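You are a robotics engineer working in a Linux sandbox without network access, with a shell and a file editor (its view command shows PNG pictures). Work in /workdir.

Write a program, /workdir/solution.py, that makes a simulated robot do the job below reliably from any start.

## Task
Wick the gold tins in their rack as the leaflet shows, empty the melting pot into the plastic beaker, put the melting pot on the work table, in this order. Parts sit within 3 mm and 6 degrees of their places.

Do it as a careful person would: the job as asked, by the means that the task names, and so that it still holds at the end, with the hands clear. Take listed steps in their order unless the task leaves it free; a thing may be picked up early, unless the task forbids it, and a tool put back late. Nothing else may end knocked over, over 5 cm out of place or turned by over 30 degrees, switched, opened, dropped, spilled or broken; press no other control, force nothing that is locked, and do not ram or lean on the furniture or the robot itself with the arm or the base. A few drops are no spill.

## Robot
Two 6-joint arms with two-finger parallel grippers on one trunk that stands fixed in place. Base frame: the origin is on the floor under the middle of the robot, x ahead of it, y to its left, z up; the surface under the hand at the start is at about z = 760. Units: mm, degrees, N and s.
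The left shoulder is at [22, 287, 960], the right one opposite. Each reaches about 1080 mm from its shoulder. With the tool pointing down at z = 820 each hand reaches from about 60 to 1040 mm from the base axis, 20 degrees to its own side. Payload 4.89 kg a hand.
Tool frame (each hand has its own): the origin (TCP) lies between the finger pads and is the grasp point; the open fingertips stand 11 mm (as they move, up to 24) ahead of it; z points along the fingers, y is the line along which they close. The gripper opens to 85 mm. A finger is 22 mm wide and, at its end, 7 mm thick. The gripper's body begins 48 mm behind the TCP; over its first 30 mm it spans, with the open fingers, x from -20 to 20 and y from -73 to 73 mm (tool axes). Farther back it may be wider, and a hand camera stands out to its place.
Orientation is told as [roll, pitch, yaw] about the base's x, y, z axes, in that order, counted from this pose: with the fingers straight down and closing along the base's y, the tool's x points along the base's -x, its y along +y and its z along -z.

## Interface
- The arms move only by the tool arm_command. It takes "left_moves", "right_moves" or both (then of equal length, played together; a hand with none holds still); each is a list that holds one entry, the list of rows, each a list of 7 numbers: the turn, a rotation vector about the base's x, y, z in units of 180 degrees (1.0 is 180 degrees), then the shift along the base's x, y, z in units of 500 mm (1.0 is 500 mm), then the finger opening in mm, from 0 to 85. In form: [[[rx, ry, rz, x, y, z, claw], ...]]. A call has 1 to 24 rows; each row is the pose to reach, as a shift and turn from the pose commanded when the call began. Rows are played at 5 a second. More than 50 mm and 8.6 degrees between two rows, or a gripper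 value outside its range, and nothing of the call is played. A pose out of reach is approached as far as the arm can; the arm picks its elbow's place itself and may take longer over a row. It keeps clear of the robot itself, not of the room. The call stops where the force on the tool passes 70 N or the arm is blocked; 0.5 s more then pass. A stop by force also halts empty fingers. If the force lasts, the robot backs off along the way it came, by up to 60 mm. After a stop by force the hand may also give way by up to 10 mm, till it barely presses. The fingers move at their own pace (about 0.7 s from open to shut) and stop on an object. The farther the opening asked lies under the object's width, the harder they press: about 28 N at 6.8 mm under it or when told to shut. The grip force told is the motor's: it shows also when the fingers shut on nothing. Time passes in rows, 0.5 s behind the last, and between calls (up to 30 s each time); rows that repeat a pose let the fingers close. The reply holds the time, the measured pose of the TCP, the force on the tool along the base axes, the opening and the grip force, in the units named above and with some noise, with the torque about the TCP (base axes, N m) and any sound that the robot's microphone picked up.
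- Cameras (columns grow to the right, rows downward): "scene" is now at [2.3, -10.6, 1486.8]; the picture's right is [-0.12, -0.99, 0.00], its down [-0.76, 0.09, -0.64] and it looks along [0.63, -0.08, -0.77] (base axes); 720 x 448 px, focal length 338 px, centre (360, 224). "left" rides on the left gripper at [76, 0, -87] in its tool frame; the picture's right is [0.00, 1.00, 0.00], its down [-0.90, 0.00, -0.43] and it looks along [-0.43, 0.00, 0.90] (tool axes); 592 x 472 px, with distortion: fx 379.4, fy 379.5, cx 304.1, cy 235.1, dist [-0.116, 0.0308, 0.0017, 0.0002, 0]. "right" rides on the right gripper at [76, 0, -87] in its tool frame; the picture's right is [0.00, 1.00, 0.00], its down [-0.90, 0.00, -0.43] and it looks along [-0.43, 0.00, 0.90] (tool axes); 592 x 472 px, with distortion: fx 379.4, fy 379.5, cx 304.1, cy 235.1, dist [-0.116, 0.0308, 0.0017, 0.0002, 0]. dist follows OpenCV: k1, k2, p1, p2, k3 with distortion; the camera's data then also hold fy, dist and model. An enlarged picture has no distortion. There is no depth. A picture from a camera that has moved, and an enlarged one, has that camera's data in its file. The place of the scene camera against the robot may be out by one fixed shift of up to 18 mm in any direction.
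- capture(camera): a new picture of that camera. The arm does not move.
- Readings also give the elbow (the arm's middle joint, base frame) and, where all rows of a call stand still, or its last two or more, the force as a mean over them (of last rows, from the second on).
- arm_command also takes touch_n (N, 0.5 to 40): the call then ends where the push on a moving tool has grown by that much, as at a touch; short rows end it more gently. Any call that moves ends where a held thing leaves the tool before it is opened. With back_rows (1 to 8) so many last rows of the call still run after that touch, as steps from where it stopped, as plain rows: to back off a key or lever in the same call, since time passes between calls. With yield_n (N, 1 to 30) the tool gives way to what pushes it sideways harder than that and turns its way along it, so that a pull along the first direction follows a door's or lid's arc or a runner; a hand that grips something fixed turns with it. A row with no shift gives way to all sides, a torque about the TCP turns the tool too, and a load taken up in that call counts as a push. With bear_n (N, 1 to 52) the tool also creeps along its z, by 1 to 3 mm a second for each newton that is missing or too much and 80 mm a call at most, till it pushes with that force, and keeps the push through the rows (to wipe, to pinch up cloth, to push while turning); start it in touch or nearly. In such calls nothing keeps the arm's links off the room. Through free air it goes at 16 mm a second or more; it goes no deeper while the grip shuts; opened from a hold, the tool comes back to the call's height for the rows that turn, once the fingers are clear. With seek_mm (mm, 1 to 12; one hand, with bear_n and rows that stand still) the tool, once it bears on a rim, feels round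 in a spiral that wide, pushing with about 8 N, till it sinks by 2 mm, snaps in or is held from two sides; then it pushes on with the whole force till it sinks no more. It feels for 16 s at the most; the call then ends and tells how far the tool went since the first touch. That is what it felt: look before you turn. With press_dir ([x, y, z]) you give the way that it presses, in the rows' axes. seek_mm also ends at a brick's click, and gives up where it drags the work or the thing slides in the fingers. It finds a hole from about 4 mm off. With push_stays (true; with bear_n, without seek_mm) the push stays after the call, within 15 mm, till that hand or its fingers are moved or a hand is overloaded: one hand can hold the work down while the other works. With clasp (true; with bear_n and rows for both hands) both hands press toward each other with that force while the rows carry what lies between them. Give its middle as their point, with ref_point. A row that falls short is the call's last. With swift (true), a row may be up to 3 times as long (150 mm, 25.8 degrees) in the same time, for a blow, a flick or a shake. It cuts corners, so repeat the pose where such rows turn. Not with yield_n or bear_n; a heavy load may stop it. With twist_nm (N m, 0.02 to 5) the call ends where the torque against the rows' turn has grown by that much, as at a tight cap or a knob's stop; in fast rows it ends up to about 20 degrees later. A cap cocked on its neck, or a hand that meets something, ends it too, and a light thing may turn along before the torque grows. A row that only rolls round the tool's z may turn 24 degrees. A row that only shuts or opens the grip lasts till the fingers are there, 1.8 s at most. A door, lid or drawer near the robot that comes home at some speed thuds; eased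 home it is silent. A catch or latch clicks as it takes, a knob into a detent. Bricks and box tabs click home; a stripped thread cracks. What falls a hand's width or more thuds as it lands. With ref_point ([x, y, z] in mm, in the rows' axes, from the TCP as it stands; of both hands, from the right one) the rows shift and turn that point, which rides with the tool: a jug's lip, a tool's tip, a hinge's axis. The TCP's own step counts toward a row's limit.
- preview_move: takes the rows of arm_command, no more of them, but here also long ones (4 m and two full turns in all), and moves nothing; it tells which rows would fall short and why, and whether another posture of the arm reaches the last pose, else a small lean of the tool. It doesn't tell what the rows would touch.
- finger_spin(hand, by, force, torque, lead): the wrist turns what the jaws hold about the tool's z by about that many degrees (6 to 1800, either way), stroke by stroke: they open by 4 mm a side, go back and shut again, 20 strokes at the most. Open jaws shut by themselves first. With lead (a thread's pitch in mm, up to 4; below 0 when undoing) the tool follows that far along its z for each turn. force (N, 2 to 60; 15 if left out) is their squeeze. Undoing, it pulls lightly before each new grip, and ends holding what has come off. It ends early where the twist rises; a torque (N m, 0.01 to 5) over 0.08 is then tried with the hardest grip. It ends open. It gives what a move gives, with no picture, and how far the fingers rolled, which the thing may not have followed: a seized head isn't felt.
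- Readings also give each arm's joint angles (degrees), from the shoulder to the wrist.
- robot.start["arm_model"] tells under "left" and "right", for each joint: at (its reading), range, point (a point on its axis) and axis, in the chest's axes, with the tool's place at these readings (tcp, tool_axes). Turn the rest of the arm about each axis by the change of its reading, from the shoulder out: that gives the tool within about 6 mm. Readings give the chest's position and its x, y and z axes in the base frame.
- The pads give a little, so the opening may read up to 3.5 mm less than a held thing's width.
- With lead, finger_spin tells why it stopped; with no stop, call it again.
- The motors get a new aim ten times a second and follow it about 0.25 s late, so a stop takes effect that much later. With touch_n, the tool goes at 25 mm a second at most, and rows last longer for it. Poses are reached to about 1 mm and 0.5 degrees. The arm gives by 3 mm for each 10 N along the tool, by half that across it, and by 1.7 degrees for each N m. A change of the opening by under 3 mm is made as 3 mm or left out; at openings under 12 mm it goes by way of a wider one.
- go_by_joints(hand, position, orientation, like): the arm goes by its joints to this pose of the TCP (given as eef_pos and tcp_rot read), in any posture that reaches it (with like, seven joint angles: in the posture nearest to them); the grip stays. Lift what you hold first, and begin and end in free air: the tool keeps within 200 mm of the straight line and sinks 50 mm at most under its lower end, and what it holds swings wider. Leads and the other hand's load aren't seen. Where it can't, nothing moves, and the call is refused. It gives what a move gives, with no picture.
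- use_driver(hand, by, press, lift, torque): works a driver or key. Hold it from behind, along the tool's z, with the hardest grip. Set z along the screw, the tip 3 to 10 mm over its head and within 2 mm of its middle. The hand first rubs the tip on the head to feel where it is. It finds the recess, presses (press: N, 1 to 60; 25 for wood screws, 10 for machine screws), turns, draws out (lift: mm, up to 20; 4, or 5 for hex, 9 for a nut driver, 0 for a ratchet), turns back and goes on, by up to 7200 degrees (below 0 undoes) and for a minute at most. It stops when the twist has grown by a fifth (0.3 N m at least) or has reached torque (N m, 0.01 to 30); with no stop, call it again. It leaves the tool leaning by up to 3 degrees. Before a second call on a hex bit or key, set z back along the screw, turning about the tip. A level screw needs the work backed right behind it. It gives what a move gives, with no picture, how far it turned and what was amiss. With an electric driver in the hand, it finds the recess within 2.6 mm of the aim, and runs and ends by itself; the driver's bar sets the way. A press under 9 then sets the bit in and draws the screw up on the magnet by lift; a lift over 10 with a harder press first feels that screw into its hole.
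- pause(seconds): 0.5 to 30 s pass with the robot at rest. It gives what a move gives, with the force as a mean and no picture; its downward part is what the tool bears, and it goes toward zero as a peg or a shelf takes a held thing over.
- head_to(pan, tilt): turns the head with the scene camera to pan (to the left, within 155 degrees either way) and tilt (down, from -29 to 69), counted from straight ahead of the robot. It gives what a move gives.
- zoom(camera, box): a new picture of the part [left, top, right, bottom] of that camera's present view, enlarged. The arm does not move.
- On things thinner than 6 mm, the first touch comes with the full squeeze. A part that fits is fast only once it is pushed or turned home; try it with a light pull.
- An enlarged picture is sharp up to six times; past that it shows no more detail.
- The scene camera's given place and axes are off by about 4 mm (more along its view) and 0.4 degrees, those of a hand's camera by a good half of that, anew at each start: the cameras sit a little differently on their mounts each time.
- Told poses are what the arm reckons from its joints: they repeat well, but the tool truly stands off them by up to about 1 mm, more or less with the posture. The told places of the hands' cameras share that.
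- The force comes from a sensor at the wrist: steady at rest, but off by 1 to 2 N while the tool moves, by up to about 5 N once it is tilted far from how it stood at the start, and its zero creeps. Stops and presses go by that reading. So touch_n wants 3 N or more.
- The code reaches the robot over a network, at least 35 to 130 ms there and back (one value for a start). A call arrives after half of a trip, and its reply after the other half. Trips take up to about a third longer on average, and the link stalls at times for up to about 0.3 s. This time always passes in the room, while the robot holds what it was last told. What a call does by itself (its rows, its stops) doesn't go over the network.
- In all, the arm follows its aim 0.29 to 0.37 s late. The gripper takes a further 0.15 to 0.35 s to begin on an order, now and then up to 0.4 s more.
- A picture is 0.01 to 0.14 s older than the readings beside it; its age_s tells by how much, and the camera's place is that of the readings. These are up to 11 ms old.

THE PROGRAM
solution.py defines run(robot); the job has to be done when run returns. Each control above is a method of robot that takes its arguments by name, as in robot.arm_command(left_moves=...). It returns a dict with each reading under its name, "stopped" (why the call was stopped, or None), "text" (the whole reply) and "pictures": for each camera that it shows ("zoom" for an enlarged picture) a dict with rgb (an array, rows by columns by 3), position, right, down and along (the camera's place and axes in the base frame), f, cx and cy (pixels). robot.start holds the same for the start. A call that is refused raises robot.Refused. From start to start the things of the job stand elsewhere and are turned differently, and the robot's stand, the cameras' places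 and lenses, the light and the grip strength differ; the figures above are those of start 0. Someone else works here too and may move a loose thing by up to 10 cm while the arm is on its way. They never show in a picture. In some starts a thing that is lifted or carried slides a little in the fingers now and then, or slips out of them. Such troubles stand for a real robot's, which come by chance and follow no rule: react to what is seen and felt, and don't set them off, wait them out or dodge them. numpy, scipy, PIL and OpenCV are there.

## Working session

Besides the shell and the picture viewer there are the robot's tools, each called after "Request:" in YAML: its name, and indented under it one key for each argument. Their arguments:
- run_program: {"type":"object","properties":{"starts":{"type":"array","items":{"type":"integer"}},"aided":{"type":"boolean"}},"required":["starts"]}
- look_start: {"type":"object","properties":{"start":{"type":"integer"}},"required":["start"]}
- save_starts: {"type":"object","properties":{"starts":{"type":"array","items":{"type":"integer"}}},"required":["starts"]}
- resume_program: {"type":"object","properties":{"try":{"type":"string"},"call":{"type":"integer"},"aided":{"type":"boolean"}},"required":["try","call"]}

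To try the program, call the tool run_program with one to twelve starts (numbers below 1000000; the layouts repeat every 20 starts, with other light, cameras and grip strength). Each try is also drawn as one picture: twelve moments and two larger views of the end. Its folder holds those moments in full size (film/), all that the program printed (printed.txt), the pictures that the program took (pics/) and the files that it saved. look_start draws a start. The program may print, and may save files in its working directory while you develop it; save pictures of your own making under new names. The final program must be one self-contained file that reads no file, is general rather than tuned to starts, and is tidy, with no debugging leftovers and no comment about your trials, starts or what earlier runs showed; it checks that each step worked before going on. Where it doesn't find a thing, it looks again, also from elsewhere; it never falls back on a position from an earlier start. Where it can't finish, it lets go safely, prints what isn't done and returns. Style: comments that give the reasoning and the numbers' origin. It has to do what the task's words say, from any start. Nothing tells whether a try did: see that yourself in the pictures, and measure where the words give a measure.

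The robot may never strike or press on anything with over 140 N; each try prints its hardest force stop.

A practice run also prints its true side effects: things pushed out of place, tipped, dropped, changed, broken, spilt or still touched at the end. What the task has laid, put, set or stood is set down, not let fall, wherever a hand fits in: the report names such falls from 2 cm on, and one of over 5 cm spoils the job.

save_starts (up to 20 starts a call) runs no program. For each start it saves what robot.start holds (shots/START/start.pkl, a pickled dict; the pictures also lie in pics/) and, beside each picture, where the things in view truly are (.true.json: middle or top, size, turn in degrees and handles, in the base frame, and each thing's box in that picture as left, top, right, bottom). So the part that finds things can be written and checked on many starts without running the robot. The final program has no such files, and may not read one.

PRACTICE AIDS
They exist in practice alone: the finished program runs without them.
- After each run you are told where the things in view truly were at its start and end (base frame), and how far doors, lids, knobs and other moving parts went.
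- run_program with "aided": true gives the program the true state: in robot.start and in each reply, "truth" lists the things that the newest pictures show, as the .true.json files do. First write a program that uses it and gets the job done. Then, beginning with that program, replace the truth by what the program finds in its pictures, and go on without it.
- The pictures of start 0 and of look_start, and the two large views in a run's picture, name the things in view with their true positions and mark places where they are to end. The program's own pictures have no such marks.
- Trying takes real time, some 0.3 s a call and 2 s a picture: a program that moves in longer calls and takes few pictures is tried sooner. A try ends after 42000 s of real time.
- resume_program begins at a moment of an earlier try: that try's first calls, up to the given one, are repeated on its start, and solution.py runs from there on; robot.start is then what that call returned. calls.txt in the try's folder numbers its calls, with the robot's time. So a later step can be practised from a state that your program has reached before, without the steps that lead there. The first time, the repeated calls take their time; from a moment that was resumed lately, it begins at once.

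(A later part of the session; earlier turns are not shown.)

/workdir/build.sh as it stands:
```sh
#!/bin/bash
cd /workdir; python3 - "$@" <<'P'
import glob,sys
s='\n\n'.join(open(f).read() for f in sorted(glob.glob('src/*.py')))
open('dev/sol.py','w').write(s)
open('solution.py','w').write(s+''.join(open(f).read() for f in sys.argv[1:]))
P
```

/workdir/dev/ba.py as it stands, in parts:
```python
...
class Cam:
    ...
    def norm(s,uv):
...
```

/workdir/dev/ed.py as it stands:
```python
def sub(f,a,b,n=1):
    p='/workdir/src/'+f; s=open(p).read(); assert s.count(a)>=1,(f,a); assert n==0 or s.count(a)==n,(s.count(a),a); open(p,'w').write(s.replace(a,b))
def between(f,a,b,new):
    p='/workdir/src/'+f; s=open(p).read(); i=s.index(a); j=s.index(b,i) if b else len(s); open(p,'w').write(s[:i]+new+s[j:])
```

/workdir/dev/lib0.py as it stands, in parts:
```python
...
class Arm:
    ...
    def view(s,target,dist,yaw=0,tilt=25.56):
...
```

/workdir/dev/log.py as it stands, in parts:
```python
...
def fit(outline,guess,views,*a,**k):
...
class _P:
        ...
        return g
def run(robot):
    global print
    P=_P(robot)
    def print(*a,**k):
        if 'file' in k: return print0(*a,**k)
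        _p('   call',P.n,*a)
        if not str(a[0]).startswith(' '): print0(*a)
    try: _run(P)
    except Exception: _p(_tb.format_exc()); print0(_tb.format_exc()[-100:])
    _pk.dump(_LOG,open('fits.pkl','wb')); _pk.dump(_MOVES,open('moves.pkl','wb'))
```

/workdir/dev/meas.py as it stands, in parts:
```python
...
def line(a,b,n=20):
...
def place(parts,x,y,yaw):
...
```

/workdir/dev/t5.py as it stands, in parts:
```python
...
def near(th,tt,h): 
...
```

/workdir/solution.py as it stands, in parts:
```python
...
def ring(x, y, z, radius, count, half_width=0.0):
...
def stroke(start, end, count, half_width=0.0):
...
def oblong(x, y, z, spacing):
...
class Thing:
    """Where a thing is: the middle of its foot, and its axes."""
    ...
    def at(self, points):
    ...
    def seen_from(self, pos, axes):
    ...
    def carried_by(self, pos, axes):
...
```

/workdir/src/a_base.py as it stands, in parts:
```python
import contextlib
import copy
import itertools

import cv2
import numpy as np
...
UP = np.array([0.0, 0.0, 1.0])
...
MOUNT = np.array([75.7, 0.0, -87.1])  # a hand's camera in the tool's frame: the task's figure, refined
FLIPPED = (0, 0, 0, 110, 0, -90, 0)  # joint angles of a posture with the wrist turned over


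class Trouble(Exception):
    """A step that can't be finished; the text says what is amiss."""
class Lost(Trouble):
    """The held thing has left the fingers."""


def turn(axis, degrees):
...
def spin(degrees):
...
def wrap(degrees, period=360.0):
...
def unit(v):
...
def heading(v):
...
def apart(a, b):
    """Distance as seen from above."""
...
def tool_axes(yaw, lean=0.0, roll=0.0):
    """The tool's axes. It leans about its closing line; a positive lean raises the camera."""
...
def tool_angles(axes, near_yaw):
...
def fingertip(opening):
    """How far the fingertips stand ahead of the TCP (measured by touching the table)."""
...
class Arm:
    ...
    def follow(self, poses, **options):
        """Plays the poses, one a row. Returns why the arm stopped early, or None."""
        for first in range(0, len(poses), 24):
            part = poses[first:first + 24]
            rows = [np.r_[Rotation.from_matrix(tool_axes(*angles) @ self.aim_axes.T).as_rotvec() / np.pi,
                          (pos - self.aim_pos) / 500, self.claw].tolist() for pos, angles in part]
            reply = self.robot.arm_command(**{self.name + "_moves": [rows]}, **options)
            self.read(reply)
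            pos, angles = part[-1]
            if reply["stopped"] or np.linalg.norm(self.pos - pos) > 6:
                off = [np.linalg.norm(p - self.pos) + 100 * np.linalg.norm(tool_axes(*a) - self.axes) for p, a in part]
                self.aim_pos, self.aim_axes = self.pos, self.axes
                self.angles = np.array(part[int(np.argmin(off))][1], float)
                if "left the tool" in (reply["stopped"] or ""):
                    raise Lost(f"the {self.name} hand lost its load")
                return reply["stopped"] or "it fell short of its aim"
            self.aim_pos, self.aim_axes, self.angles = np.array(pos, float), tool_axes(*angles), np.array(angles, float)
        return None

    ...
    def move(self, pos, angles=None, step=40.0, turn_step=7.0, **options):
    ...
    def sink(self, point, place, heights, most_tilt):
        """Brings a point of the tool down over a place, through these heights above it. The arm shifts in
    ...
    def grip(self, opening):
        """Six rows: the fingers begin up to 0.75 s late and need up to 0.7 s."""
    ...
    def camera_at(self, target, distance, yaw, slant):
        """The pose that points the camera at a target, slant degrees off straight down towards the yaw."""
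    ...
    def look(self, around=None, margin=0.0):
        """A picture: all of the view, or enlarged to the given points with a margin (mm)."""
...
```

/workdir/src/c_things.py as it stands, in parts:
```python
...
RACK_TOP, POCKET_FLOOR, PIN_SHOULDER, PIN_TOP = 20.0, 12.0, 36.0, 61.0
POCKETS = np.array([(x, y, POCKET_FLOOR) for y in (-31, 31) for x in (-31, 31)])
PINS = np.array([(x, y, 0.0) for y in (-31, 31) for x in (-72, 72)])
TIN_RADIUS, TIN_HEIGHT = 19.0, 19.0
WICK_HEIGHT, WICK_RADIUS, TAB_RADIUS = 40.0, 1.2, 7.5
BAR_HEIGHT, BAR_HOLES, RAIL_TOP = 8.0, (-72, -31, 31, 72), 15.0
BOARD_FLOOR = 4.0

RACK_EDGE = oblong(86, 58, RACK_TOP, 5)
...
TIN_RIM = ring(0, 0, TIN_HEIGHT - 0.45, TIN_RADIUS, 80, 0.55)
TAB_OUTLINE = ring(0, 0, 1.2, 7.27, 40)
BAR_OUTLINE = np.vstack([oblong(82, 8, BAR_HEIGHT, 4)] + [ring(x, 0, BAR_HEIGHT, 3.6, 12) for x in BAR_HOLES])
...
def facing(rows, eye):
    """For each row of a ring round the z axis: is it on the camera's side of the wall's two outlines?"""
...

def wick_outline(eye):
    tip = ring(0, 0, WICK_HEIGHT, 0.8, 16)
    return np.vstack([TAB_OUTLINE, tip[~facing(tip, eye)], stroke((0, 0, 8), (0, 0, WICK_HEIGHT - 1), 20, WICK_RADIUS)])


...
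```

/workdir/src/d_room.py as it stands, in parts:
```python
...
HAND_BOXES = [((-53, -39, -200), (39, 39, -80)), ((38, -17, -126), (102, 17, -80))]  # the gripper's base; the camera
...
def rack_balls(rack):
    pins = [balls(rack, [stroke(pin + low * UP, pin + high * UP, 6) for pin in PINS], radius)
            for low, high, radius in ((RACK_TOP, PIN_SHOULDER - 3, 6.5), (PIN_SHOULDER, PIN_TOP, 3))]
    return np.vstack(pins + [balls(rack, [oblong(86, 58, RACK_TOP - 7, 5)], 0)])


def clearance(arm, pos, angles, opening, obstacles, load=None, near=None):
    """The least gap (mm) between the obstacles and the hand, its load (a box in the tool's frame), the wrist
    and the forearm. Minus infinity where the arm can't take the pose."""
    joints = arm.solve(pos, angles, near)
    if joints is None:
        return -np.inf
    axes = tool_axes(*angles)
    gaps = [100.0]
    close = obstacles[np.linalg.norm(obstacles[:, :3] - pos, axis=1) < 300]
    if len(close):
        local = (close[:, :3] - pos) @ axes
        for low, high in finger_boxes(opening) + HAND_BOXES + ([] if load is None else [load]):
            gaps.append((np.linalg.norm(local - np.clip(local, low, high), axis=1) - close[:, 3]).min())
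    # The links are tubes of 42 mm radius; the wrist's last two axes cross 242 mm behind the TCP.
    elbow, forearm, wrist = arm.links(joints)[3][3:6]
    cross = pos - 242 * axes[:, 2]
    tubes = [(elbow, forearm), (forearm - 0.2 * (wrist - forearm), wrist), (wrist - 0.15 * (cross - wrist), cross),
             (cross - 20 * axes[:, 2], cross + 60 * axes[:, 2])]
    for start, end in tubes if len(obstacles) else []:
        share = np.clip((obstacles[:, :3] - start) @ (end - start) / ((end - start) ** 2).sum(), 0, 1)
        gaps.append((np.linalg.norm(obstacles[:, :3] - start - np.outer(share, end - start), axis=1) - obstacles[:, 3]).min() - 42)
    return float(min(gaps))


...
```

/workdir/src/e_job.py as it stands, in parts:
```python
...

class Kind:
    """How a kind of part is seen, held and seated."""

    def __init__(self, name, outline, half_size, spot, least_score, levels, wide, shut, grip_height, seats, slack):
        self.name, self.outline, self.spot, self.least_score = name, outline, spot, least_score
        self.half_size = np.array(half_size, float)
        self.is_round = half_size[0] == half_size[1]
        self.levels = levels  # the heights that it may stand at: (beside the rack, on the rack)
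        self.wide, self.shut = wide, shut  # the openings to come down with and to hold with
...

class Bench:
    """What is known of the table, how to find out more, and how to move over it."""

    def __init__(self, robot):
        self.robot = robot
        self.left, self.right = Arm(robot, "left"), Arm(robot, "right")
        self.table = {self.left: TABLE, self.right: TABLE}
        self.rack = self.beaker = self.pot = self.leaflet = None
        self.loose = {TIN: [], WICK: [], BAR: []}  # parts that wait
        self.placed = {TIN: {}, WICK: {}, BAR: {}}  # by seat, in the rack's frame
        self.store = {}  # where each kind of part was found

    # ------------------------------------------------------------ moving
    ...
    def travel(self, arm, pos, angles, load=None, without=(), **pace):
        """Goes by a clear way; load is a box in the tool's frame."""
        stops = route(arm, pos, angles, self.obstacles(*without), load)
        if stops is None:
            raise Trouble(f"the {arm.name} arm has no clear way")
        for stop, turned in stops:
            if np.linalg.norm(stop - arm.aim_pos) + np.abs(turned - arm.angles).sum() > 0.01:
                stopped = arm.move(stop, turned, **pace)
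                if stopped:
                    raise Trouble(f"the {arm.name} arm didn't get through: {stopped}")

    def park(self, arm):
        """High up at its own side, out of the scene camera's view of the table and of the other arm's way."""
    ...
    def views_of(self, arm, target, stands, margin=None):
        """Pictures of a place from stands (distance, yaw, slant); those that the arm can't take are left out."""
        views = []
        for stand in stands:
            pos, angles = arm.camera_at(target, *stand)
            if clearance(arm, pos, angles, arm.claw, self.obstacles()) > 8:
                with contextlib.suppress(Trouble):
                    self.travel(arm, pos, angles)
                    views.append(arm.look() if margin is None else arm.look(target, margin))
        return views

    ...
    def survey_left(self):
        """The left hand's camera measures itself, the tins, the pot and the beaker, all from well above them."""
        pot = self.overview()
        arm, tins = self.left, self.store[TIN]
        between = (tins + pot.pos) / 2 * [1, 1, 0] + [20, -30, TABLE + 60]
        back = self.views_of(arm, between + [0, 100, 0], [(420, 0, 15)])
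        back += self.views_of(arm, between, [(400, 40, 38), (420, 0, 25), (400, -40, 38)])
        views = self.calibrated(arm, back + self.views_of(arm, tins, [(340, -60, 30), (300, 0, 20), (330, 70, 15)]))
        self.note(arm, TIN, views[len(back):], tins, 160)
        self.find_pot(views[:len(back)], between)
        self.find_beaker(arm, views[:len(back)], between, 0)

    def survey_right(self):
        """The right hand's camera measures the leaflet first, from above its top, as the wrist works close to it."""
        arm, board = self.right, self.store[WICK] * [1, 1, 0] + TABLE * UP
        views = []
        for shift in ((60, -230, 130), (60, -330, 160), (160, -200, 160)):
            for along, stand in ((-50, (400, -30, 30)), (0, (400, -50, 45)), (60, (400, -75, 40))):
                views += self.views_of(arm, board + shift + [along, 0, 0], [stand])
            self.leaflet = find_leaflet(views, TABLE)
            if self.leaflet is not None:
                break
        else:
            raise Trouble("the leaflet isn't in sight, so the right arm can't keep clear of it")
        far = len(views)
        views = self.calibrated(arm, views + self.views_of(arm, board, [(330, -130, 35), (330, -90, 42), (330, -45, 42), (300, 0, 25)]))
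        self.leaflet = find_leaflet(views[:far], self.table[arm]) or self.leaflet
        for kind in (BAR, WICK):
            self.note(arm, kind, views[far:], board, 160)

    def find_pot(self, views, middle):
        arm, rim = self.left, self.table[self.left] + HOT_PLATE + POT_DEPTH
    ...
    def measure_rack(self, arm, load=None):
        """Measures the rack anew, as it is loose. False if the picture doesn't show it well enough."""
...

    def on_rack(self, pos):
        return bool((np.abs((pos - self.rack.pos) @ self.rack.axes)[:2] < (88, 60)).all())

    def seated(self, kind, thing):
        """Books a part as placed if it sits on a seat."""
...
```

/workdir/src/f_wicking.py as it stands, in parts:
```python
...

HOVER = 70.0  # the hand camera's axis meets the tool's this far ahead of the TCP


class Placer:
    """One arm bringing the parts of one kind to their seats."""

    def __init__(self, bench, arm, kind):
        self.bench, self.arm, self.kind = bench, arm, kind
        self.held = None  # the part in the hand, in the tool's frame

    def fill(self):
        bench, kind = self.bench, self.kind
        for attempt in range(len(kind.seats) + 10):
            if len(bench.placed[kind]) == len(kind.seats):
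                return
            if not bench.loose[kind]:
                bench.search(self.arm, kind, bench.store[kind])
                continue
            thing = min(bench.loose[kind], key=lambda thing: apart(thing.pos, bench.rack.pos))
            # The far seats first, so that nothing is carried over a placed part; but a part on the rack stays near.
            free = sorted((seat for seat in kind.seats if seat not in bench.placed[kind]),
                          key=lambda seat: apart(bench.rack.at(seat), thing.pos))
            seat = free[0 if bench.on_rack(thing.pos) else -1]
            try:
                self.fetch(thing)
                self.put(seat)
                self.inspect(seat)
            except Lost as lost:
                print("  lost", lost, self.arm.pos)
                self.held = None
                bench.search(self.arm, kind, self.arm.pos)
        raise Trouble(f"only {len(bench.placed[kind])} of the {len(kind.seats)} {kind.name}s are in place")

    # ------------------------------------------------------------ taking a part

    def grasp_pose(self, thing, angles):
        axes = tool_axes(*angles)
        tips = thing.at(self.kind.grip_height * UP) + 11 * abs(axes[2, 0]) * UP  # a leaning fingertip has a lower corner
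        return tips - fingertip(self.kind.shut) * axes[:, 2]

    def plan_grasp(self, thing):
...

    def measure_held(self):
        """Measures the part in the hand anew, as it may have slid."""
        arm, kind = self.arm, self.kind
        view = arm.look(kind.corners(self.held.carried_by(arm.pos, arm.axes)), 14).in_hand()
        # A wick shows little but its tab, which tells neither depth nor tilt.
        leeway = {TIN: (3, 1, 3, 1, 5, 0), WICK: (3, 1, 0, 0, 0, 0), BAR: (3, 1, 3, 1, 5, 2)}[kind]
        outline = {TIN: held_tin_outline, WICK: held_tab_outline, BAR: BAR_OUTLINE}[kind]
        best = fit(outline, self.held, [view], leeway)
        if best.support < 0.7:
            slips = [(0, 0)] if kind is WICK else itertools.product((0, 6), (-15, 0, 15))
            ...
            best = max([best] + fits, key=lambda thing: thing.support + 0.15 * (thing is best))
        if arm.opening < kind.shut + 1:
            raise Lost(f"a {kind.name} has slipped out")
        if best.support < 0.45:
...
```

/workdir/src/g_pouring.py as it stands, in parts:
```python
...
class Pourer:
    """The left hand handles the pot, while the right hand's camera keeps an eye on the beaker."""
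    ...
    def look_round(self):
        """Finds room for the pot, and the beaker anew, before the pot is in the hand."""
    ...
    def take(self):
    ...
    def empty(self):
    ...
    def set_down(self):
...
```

```bash
cd /workdir && cp -r src /tmp/src_before_recovery && cd dev && python3 - <<'E'
from ed import *
sub('a_base.py','''import copy
import itertools
''','''import copy
import dataclasses
import itertools
''')
sub('a_base.py','''    """The held thing has left the fingers."""
''','''    """A thing isn't where it should be: at its place, in the fingers or on its seat."""


class NoWay(Trouble):
    """A pose that an arm can't get to."""
''')
sub('d_room.py','''    return np.vstack(pins + [balls(rack, [oblong(86, 58, RACK_TOP - 7, 5)], 0)])''',
'''    # The block is taken 6 mm low, or the fingers' small gap over it would hide their gap to the pins.
    return np.vstack(pins + [balls(rack, [stroke((x, -60, RACK_TOP - 6), (x, 60, RACK_TOP - 6), 20) for x in np.linspace(-86, 86, 29)], 0)])''')
sub('d_room.py','''    gaps = [100.0]
''','''    corners = np.array([corner for box in HAND_BOXES for corner in itertools.product(*zip(*box))])
    gaps = [min(100.0, pos[2] + (corners @ axes[2]).min() - TABLE - BOARD_TOP)]
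''')
sub('d_room.py','''    for start, end in tubes if len(obstacles) else []:''','''    gaps.append(np.array(tubes)[..., 2].min() - 42 - TABLE - BOARD_TOP)
    for start, end in tubes if len(obstacles) else []:''')
sub('d_room.py','''    """The least gap (mm) between the obstacles and the hand, its load (a box in the tool's frame), the wrist
    and the forearm. Minus infinity where the arm can't take the pose."""''','''    """The least gap (mm) that the hand, its load (a box in the tool's frame), the wrist and the forearm have
    to the obstacles and the boards on the table. Minus infinity where the arm can't take the pose."""''')
sub('c_things.py','''BOARD_FLOOR = 4.0
''','''BOARD_FLOOR, BOARD_TOP = 4.0, 8.0
TABLE = 760.0  # the task's figure; each arm's own reckoning comes with its camera's calibration
''')
sub('c_things.py','''def wick_outline(eye):
    tip = ring(0, 0, WICK_HEIGHT, 0.8, 16)
    return np.vstack([TAB_OUTLINE, tip[~facing(tip, eye)], stroke((0, 0, 8), (0, 0, WICK_HEIGHT - 1), 20, WICK_RADIUS)])
''','''def wick_outline(eye, lowest=8.0):
    tip = ring(0, 0, WICK_HEIGHT, 0.8, 16)
    return np.vstack([TAB_OUTLINE, tip[~facing(tip, eye)], stroke((0, 0, lowest), (0, 0, WICK_HEIGHT - 1), 20, WICK_RADIUS)])


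def threaded_wick_outline(eye):
    """Of the rod, only what stands out over the bar."""
    return wick_outline(eye, PIN_SHOULDER + BAR_HEIGHT - WICK_FLOOR)
''')
sub('c_things.py','''WICK_HEIGHT, WICK_RADIUS, TAB_RADIUS = 40.0, 1.2, 7.5''','''WICK_HEIGHT, WICK_RADIUS, TAB_RADIUS, WICK_FLOOR = 40.0, 1.2, 7.5, POCKET_FLOOR + 1.5''')

between('e_job.py','class Kind:','class Bench:','''@dataclasses.dataclass(eq=False)
class Kind:
    """How a kind of part is seen, held and seated."""

    name: str
    half_size: tuple
    outline: object
    spot: object  # finds upright ones
    least_score: float  # that spot gives a true one
    levels: tuple  # the heights that it may stand at: (beside the rack, on the rack)
    spot_fallen: object
    least_support: float  # that a fit gives a true one
    wide: float  # the opening to come down with
    shut: float  # the opening to hold with
    grip_height: float  # of the fingertips over the part's foot
    side_grip: tuple  # for a lying part: the fingertips' height over its foot and their reach past its axis
    most_lean: float  # of the tool when seating it
    seats: list  # in the rack's frame
    slack: float  # how far from its seat it may sit

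    @property
    def is_round(self):
        return self.half_size[0] == self.half_size[1]

    def middle(self, thing):
        return thing.at(self.half_size[2] * UP)

    def corners(self, thing):
        """Points that a part lies within."""
        around = ring(0, 0, 0, 1.05, 12)[:, :2] if self.is_round else itertools.product((-1, 1), (-1, 1))
        return thing.at(np.array([(x, y, z) for x, y in around for z in (0, 2)]) * self.half_size)

    def fit_freely(self, guess, views):
        thing = fit(self.outline, guess, views, (4, 4, 4, 10, 10, 10), (5, 2.5, 1.2, 0.8))
        thing.support -= 0.1  # a fit with more freedom has to be clearly better than an upright one
        return thing

    def measure(self, guess, views):
        """Fits a part to several pictures: upright, or leaning a little."""
        fits = [fit(self.outline, guess, views, (3, 3, 3, 0, 0, 0 if self.is_round else 3))]
        for way in range(0, 360, 60) if fits[0].support < 0.7 else ():
            axes = turn(spin(way)[:, 0], 10) @ guess.axes
            fits.append(self.fit_freely(Thing(self.middle(guess) - self.half_size[2] * axes[:, 2], axes), views))
        return max(fits, key=lambda thing: thing.support)

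    def balls(self, thing):
        if self is WICK:
            return balls(thing, [stroke((0, 0, 0), (0, 0, WICK_HEIGHT), 10)], 4)
        if self is TIN:
            return balls(thing, [ring(0, 0, z, TIN_RADIUS, 30) for z in (0, TIN_HEIGHT / 2, TIN_HEIGHT)], 0)
        return balls(thing, [oblong(*self.half_size[:2], BAR_HEIGHT, 4)], 0)


# A tin is foil, so the jaws are asked for just 3 mm under its width. They take its upper 9 mm, as it sinks
# 8 mm into the rack; leaning by over 15 degrees, a fingertip's corner would meet the rack first.
TIN = Kind("tin", (TIN_RADIUS, TIN_RADIUS, TIN_HEIGHT / 2), tin_outline,
           spot=spot_tins, least_score=0.7, levels=((BOARD_FLOOR, 0.0), (POCKET_FLOOR, RACK_TOP)),
           spot_fallen=fallen_tins, least_support=0.5, wide=52, shut=35, grip_height=10, side_grip=(1, 9),
           most_lean=15, seats=[(x, y, z) for x, y, z in POCKETS.tolist()], slack=2.5)
# A wick is taken by its top, so the fingers stay over the tin and hide little of the tab. It has 2.4 mm of play
# in the bar's hole, of which the bar's own error may take 0.9.
WICK = Kind("wick", (TAB_RADIUS, TAB_RADIUS, WICK_HEIGHT / 2), wick_outline,
            spot=spot_wicks, least_score=0.4, levels=((1.0, BOARD_TOP - 2), (WICK_FLOOR, RACK_TOP)),
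            spot_fallen=fallen_wicks, least_support=0.55, wide=18, shut=0, grip_height=27, side_grip=(6, 3.3),
            most_lean=30, seats=[(x, y, WICK_FLOOR) for x, y, _ in POCKETS.tolist()], slack=1.5)
# A bar is taken by its middle, between the wicks.
BAR = Kind("bar", (82, 8, BAR_HEIGHT / 2), BAR_OUTLINE,
           spot=spot_bars, least_score=0.7, levels=((RAIL_TOP, 0.0), (PIN_SHOULDER,)),
           spot_fallen=fallen_bars, least_support=0.62, wide=30, shut=12, grip_height=0.5, side_grip=(0, 0),
           most_lean=30, seats=[(0, y, PIN_SHOULDER) for y in (-31, 31)], slack=2.5)


''')
sub('e_job.py','''        self.store = {}  # where each kind of part was found
''','''        self.store = {}  # about where each kind of part was found
        self.homes = {}  # for each kind, flat places to set it aside on
''')
sub('e_job.py','''            raise Trouble(f"the {arm.name} arm has no clear way")''','''            raise NoWay(f"the {arm.name} arm has no clear way")''')
sub('e_job.py','''                    raise Trouble(f"the {arm.name} arm didn't get through: {stopped}")''','''                    raise (NoWay if stopped == FELL_SHORT else Trouble)(f"the {arm.name} arm didn't get through: {stopped}")''')
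sub('a_base.py','''return reply["stopped"] or "it fell short of its aim"''','''return reply["stopped"] or FELL_SHORT''')
sub('a_base.py','''turned over

''','''turned over
FELL_SHORT = "it fell short of its aim"

''')
sub('e_job.py','with contextlib.suppress(Trouble):','with contextlib.suppress(NoWay):')
sub('e_job.py','''        self.note(arm, TIN, views[len(back):], tins, 160)
''','''        self.look_at_rack(arm)
        self.note(arm, TIN, views[len(back):], tins, 160)
        self.homes[TIN] = self.homes[WICK] = list(self.loose[TIN])
''')
sub('e_job.py','''            self.note(arm, kind, views[far:], board, 160)
''','''            self.note(arm, kind, views[far:], board, 160)
        self.homes[BAR] = list(self.loose[BAR])
''')
between('e_job.py','    def on_rack(self, pos):',None,'''    def look_at_rack(self, arm):
        """Measures the rack with an empty hand; from higher up and from other sides if need be."""
        for distance, yaw in ((260, 0), (260, -50), (380, 0), (380, -60), (380, 60)):
            with contextlib.suppress(NoWay):
                self.travel(arm, *arm.camera_at(self.rack.at(RACK_TOP * UP), distance, yaw, 20))
                if self.measure_rack(arm):
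                    return
        raise Trouble("the rack can't be made out")

    def on_rack(self, points):
        """Whether any of these points is over the rack."""
        return bool((np.abs((points - self.rack.pos) @ self.rack.axes)[..., :2] < (88, 60)).all(-1).any())

    def book(self, kind, seat, thing):
        """Books a part as placed if it sits on this seat."""
        local = thing.seen_from(self.rack.pos, self.rack.axes)
        in_line = kind.is_round or abs(wrap(local.yaw, 180)) < 3
        if apart(local.pos, seat) < kind.slack and abs(local.pos[2] - seat[2]) < 2.5 and local.tilt < 4 and in_line:
            self.placed[kind][seat] = local
        return seat in self.placed[kind]

    def note(self, arm, kind, views, middle, half, fallen=False):
        """Renews what is known of the loose parts of a kind within half mm of a place."""
        if len(views) < 2:
            return
        found = []
        for on_rack, levels in enumerate(kind.levels):
            for level in levels:
                found += [kind.measure(guess, views) for guess in kind.spot(views, middle, half, self.table[arm] + level)
                          if guess.support > kind.least_score and self.on_rack(guess.pos) == on_rack]
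        if fallen:
            found += [kind.fit_freely(guess, views) for guess in kind.spot_fallen(views, middle, half, self.table[arm])]
        loose = [thing for thing in self.loose[kind] if np.abs(thing.pos - middle)[:2].max() > half - 10]
        taken = [kind.middle(thing) for thing in loose] + [self.rack.at(kind.middle(thing)) for thing in self.placed[kind].values()]
        taken += [self.rack.at(pin + z * UP) for pin in PINS for z in (RACK_TOP, PIN_SHOULDER, PIN_TOP)] * (kind is WICK)
        for thing in sorted(found, key=lambda thing: -thing.support):
            alone = all(np.linalg.norm(kind.middle(thing) - place) > max(14, kind.half_size[1]) for place in taken)
            if thing.support > kind.least_support and alone:
                loose.append(thing)
                taken.append(kind.middle(thing))
        self.loose[kind] = loose
        print("  note", kind.name, middle.round(), len(views), [(kind.middle(t).round(1).tolist(), round(t.tilt), round(t.support, 2)) for t in loose])

    def find(self, arm, kind, place):
        """Looks for the parts that aren't accounted for: first at this place, then wherever else they may be."""
        if arm.pos[2] < TABLE + 130:
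            arm.move(np.r_[arm.aim_pos[:2], TABLE + 130], step=10.0)
        arm.claw = 85.0
        self.look_at_rack(arm)
        rack, store = self.rack.pos, self.store[kind]
        around = [centre + [ahead, 0, 0] for ahead in (0, 130, -130) for centre in (store, rack)]
        for middle in [place] + around + [store + 130 * unit(store - rack), rack - 130 * unit(store - rack)]:
            middle = np.r_[middle[:2], self.table[arm] + 10]
            stands = [(330, yaw, slant) for yaw, slant in ((-100, 38), (-50, 38), (0, 25), (60, 20))]
            self.note(arm, kind, self.views_of(arm, middle, stands, 110 + kind.half_size[0]), middle, 115, fallen=True)
            if len(self.loose[kind]) + len(self.placed[kind]) >= len(kind.seats):
                return
        raise Trouble(f"a {kind.name} is nowhere to be seen")
''')

between('f_wicking.py','HOVER = 70.0','    def measure_held','''HOVER = 70.0  # the hand camera's axis meets the tool's this far ahead of the TCP
LEANS = (-42.0, 60.0)  # beyond these the camera or the gripper's base would meet the table
YAWS = np.arange(-195, 196, 15)


def upright_lean(axis):
    """The tool's lean that sets a part upright whose axis is this in the tool's frame."""
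    return np.degrees(np.arctan2(axis[0], -axis[2]))


class Placer:
    """One arm bringing the parts of one kind to their seats."""

    def __init__(self, bench, arm, kind):
        self.bench, self.arm, self.kind = bench, arm, kind
        self.held = None  # the part in the hand, in the tool's frame
        self.blocked = []  # the tool's axes in grasps that met something

    def free_seats(self):
        return [seat for seat in self.kind.seats if seat not in self.bench.placed[self.kind]]

    def fill(self):
        for attempt in range(len(self.kind.seats) + 12):
            if not self.free_seats():
                return
            self.place_one()
        raise Trouble(f"not all {self.kind.name}s could be put in place")

    def place_one(self):
        bench, kind = self.bench, self.kind
        if not bench.loose[kind]:
            bench.find(self.arm, kind, bench.store[kind])
        # First what lies near the rack or on top of something.
        thing = min(bench.loose[kind], key=lambda thing: apart(thing.pos, bench.rack.pos) - 5 * kind.middle(thing)[2])
        # The far seats first, so that nothing is carried over a placed part; but a part on the rack stays near.
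        seats = sorted(self.free_seats(), key=lambda seat: apart(bench.rack.at(seat), thing.pos))
        self.bring(thing, seats[0 if bench.on_rack(thing.pos) else -1])

    def bring(self, thing, seat=None):
        """Takes a part to a seat, or aside if there is none or the part won't go there as it is held.
        Whatever happens to the part, it ends up booked as placed or as loose."""
        bench, arm, kind = self.bench, self.arm, self.kind
        try:
            self.fetch(thing)
            if seat is not None and self.put(seat):
                return self.inspect(seat)
            self.set_aside()
        except Lost as lost:
            print("  lost", lost, arm.pos)
            self.held = None
        bench.find(arm, kind, arm.pos + HOVER * arm.axes[:, 2])

    # ------------------------------------------------------------ taking a part

    def grasp_pose(self, thing, angles):
        """Where the fingers are askew to the part, it is their tips' corners that have to keep the measures."""
        kind, axes, axis = self.kind, tool_axes(*angles), thing.axes[:, 2]
        corner = 11 * axes[:, 0]
        if thing.tilt < 45:
            tips = thing.at((kind.grip_height + abs(corner @ axis)) * UP)
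        else:
            over = unit(UP - axis * axis[2])
            tips = thing.at((kind.side_grip[0] + abs(corner @ axis)) * UP) + (abs(corner @ over) - kind.side_grip[1]) * over
        return tips - fingertip(kind.shut) * axes[:, 2]

    def plan_grasp(self, thing):
        """The yaw and lean that have room and, as far as they can, the fingers in line with the part."""
        arm, kind, axis = self.arm, self.kind, thing.axes[:, 2]
        yaws = YAWS + wrap(heading(axis), 15) * (thing.tilt > 4) if kind.is_round else thing.yaw + np.arange(-360, 361, 180)
        choices = []
        for yaw, lean in itertools.product(yaws, range(-36, 49, 6)):
            axes = tool_axes(yaw, lean)
            later_lean, sideways = upright_lean(axis @ axes), abs(np.degrees(np.arcsin(axis @ axes[:, 1])))
            if sideways < (22 if thing.tilt < 45 else 10):  # the pads can turn a part that much
                cost = 0.15 * abs(later_lean) + 0.05 * abs(lean) + 0.2 * sideways + 0.01 * abs(yaw - arm.angles[0])
                cost += abs(later_lean - np.clip(later_lean, *LEANS)) + 4 * (abs(later_lean) > kind.most_lean)
                cost += 6 * sum(np.abs(axes - failed).max() < 0.3 for failed in self.blocked)
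                choices.append((cost, (yaw, lean, 0)))
        obstacles, best, best_angles = self.bench.obstacles(thing), -np.inf, None
        for cost, angles in sorted(choices):
            if 10 - cost > best:  # 10 mm of room is enough
                pos = self.grasp_pose(thing, angles)
                gap = min(clearance(arm, pos + shift, angles, kind.wide, obstacles)
                          for shift in (0, -HOVER * tool_axes(*angles)[:, 2], HOVER * UP))
                if gap > 0.5 and np.sqrt(10 * min(gap, 10)) - cost > best:
                    best, best_angles = np.sqrt(10 * min(gap, 10)) - cost, angles
        if best_angles is None:
            raise Trouble(f"there is no room to grip a {kind.name}")
        return best_angles

    def fetch(self, thing):
        bench, arm, kind = self.bench, self.arm, self.kind
        angles = self.plan_grasp(thing)
        arm.claw = kind.wide
        bench.travel(arm, self.grasp_pose(thing, angles) - HOVER * tool_axes(*angles)[:, 2], angles)
        bench.loose[kind].remove(thing)
        # One picture tells the depth less well than the several that found the part.
        seen = fit(kind.outline, thing, [arm.look(kind.corners(thing), 10)], (3, 3, 0, 0, 0, 0 if kind.is_round else 3))
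        if seen.support < 0.45:
            raise Lost(f"a {kind.name} has been moved")
        if not kind.is_round:
            angles = (angles[0] + wrap(seen.yaw - thing.yaw, 180), angles[1], 0)
        pos, ahead = self.grasp_pose(seen, angles), tool_axes(*angles)[:, 2]
        touched = arm.move(pos - 30 * ahead, angles, step=10.0, touch_n=8.0) or arm.move(pos, step=4.0, touch_n=4.0)
        if touched and np.linalg.norm(arm.pos - pos) > 2.5:
            self.blocked.append(tool_axes(*angles))
            arm.move(pos - HOVER * ahead, step=10.0)
            raise Lost(f"the fingers met something on their way to a {kind.name}")
        if touched:  # on the table, beside a part that lies flat
            arm.move(arm.pos + UP)
        arm.grip(kind.shut)
        self.held = seen.seen_from(arm.pos, arm.axes)
        # The pads have centred the part and turned it into their plane.
        self.held.pos[1] = 0
        self.held.axes = Rotation.align_vectors([self.held.axes[:, 2] * [1, 0, 1]], [self.held.axes[:, 2]])[0].as_matrix() @ self.held.axes
        arm.move(pos + HOVER * UP, step=20.0)
        print("  grip", arm.opening, arm.squeeze, np.round(angles), touched)
        self.check_grip()

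    def check_grip(self):
        if self.arm.opening < self.kind.shut + 1:
            raise Lost(f"there is no {self.kind.name} between the fingers")

''')
sub('f_wicking.py','''        """Measures the part in the hand anew, as it may have slid."""
        arm, kind = self.arm, self.kind
''','''        """Measures the part in the hand anew, as it may have slid. False if the picture doesn't show it well."""
        arm, kind = self.arm, self.kind
        self.check_grip()
''')
between('f_wicking.py','''        if arm.opening < kind.shut + 1:
            raise Lost(f"a {kind.name} has slipped out")''',None,'''        if best.support > 0.45:
            self.held = best
        return best.support > 0.45

    # ------------------------------------------------------------ seating it

    def pose_for(self, target, lift, yaw):
        """The tool's pose, near this yaw, that has the held part this high over a target and upright, as far as
        the tool can lean."""
        axes = spin(yaw - tool_angles(self.held.axes.T, 0)[0]) @ self.held.axes.T
        if not self.kind.is_round:
            axes = spin(wrap(target.yaw - heading(axes @ self.held.axes[:, 0]), 180)) @ axes
        angles = tool_angles(axes, yaw)
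        angles[1] = np.clip(angles[1], *LEANS)
        return target.pos + lift * UP - tool_axes(*angles) @ self.held.pos, angles

    def plan_put(self, target):
        """How good the best yaw for a target is, and that yaw: with room, near the present one, and with a
        leaning hand rather towards the robot, away from the clutter at the table's back."""
        arm, obstacles, plans = self.arm, self.bench.obstacles(), []
        for yaw in YAWS:
            poses = [self.pose_for(target, lift, yaw) for lift in (0, HOVER)]
            gap, angles = min(clearance(arm, *pose, self.kind.wide, obstacles) for pose in poses), poses[0][1]
            plans.append((min(gap, 10) - 0.01 * abs(angles[0] - arm.angles[0]) + 8 * min(tool_axes(*angles)[0, 2], 0), angles[0]))
        return max(plans)

    def carry(self, target, lift, yaw):
        corners = self.kind.corners(self.held)
        self.bench.travel(self.arm, *self.pose_for(target, lift, yaw), (corners.min(0), corners.max(0)))

    def foot(self):
        return self.arm.pos + self.arm.axes @ self.held.pos

    def held_askew(self):
        return abs(upright_lean(self.held.axes[:, 2])) > self.kind.most_lean

    def let_go(self):
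        self.arm.grip(self.kind.wide - 6 * (self.kind is not WICK))
        self.held = None
        self.arm.move(self.arm.pos + HOVER * UP, step=20.0)

    def put(self, seat):
        """Lowers the held part onto a seat and lets go. False if it can't be seated as it is held."""
        bench, arm, kind = self.bench, self.arm, self.kind
        # A tin has 0.8 mm of play in its pocket. Felt out, the middle of that play lies this far from where the
        # camera puts it, in the tool's frame.
        allowance, caught = np.array([-0.4, 0.1, 0]) * (kind is TIN), False
        over_pins = PIN_TOP + 14 - seat[2]
        for attempt in range(6):
            if self.held_askew():
                break
            target = Thing(bench.rack.at(seat), bench.rack.axes)
            yaw = self.plan_put(target)[1]
            self.carry(target, over_pins, yaw)
            if not bench.measure_rack(arm, kind.corners(self.held)):
                self.carry(target, over_pins + 150, yaw)  # for a wider view
                bench.measure_rack(arm, kind.corners(self.held))
                continue
            axis = self.held.axes[:, 2]
            if not self.measure_held():
                break
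            if caught:
                # The edge that caught was pushed up, so the tin's top now leans to where there is room. Between
                # the pads it can hardly lean; with no lean to see, the other side in that line is tried.
                tipped = np.degrees(self.held.axes[:, 2] - axis) * [1, 2, 0]
                print("  tipped", tipped.round(1))
                allowance += 0.55 * unit(tipped) if np.linalg.norm(tipped) > 0.8 else [0, -np.copysign(0.6 + abs(allowance[1]), allowance[1]), 0]
                caught = False
            target = Thing(bench.rack.at(seat) + arm.axes @ allowance * [1, 1, 0], bench.rack.axes)
            if self.held_askew() or apart(self.foot(), target.pos) > 12:
                continue
            high = self.lower(target, yaw)
            if high is None:
                self.let_go()
                return True
            caught = kind is TIN and high > 0
            arm.move(arm.pos + (target.pos[2] + over_pins - self.foot()[2]) * UP, step=10.0)
        return False

    def lower(self, target, yaw):
        """Lowers the part until it touches. None if it then is on its seat, else how high over that it is."""
        arm, kind = self.arm, self.kind
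        # From this height over its seat on, the part has to be in line.
        entry = {TIN: RACK_TOP - POCKET_FLOOR, WICK: 6.0, BAR: PIN_TOP - PIN_SHOULDER}[kind]
        # The wick's depth in the hand is the least sure, and only the tin's floor can stop it.
        doubt = 8.0 if kind is WICK else 3.0
        touched = (arm.move(*self.pose_for(target, entry + 12, yaw), step=5.0, touch_n=4.0)
                   or arm.sink(self.held.pos, target.pos, entry + np.array([9, 6, 4, 2]), 1.0 if kind.is_round else 0.0)
                   or arm.move(arm.aim_pos - (self.foot()[2] - target.pos[2] + doubt + 1) * UP, step=1.5, touch_n=3.0))
        high = self.foot()[2] - target.pos[2]
        print("  put", kind.name, "tool", ((self.foot() - target.pos) * [1, 1, 0] @ arm.axes).round(2)[:2], "high", high.round(1), arm.force, arm.opening, arm.squeeze, arm.angles.round(1), bool(touched))
        if kind is WICK and high < doubt:
            # The touch has told how far along the camera's line of sight the tab is.
            sight = self.held.pos - MOUNT
            self.held.pos -= sight * high / (arm.axes @ sight)[2]
        return None if touched and abs(high) < (1.5 if kind is WICK else doubt) else high

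    def set_aside(self):
        """Stands the held part on a free flat place, where it can be taken anew."""
        bench, arm = self.bench, self.arm
        waiting = [kind.middle(thing) for kind in bench.loose for thing in bench.loose[kind]]
        plans = [(*self.plan_put(home), home) for home in bench.homes[self.kind]
                 if all(apart(home.pos, place) > 42 for place in waiting)]
        if not plans or max(plan[0] for plan in plans) < -5:
            raise Trouble(f"there is no place to set a {self.kind.name} aside")
        _, yaw, home = max(plans, key=lambda plan: plan[0])
        self.carry(home, HOVER, yaw)
        touched = (arm.move(*self.pose_for(home, 15, yaw), step=5.0, touch_n=4.0)
                   or arm.move(*self.pose_for(home, -18, yaw), step=1.5, touch_n=3.0))
        print("  aside", home.pos.round(), arm.angles.round(), (self.foot() - home.pos).round(1), touched)
        self.let_go()

    # ------------------------------------------------------------ checking

    def look_at_seat(self, seat, yaw, slant, outline, leeway):
        """Fits a part at its seat to one picture, in which the rack is measured too. None if there is no such view."""
        bench, arm = self.bench, self.arm
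        with contextlib.suppress(NoWay):
            bench.travel(arm, *arm.camera_at(bench.rack.at(seat), 220, yaw, slant))
            bench.measure_rack(arm)
            guess = Thing(bench.rack.at(seat), bench.rack.axes)
            return fit(outline, guess, [arm.look(self.kind.corners(guess), 10)], leeway)
        return None

    def inspect(self, seat):
        """Books the part that has just been put down. One picture tells depth poorly, so in doubt a search decides."""
        bench, arm, kind = self.bench, self.arm, self.kind
        outline, leeway = {TIN: (TIN_RIM, (3, 3, 0, 4, 4, 0)), WICK: (wick_outline, (4, 4, 0, 0, 0, 0)),
                           BAR: (BAR_OUTLINE, (3, 3, 3, 0, 3, 2))}[kind]
        seen = self.look_at_seat(seat, arm.angles[0], 23, outline, leeway)
        if seen is None or seen.support < 0.6 or not bench.book(kind, seat, seen):
            print("  doubt", kind.name)
            bench.find(arm, kind, bench.rack.at(seat))
            for thing in bench.loose[kind]:
                if bench.book(kind, seat, thing):
                    bench.loose[kind].remove(thing)
                    break

    def wick_stands(self, seat):
        """Whether a placed wick still stands in its tin's middle, and through its hole if the bar is on."""
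        rack = self.bench.rack
        threaded = any(bar[1] == seat[1] for bar in self.bench.placed[BAR])
        # Across the bar, which then doesn't hide the tab. Pins, tins and glare can spoil a view, but hardly all.
        yaws = sorted((wrap(rack.yaw + side + skew) for side in (-90, 90) for skew in (0, -30, 30)), key=abs)
        for yaw in yaws:
            seen = self.look_at_seat(seat, yaw, 30, threaded_wick_outline if threaded else wick_outline, (3, 3, 0, 0, 0, 0))
            print("  stands", threaded, round(yaw), seen and (round(seen.support, 2), apart(seen.pos, self.bench.rack.at(seat)).round(2)))
            if seen is not None and seen.support > 0.58 and apart(seen.pos, self.bench.rack.at(seat)) < (2.8 if threaded else 2.0):
                return True
        return False


def thread_wicks(bench, wicks, bars):
    """Wicks, then bars. A light wick gives way unfelt, so all are looked at before and after each bar; where one
    is amiss, its bar comes off again."""
    for attempt in range(10):
        for bar in list(bench.loose[BAR]):
            if bar in bench.loose[BAR] and bench.on_rack(bar.at([[x, 0, 0] for x in BAR_HOLES])):
                bars.bring(bar)
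        wicks.fill()
        for seat in WICK.seats:
            if not wicks.wick_stands(seat):
                del bench.placed[WICK][seat]
                bar = bench.placed[BAR].pop((0, seat[1], PIN_SHOULDER), None)
                if bar is not None:
                    bench.loose[BAR].append(bar.carried_by(bench.rack.pos, bench.rack.axes))
        if not wicks.free_seats():
            if not bars.free_seats():
                return
            bars.place_one()
    raise Trouble("the bars don't sit with a wick through each hole")
''')
between('g_pouring.py','def run(robot):',None,'''def run(robot):
    bench = Bench(robot)
    tins, wicks, bars = Placer(bench, bench.left, TIN), Placer(bench, bench.right, WICK), Placer(bench, bench.right, BAR)
    bench.survey_left()
    tins.fill()
    bench.park(bench.left)
    bench.survey_right()
    thread_wicks(bench, wicks, bars)
    bench.park(bench.right)
    pourer = Pourer(bench)
    pourer.look_round()
    pourer.take()
    pourer.empty()
    pourer.set_down()
''')
E
cd ..; ./build.sh dev/log.py; python3 -m pyflakes solution.py 2>/dev/null | head; python3 -c "import solution"
```

```text
(no output)
```

```bash
cd /workdir/dev && python3 - <<'E'
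from ed import *
sub('e_job.py','''        raise Trouble(f"a {kind.name} is nowhere to be seen")
''','''        if not self.loose[kind]:  # else the missing one may yet show, under another
            raise Trouble(f"a {kind.name} is nowhere to be seen")
''')
E
cd ..; ./build.sh dev/log.py
```

```text
(no output)
```

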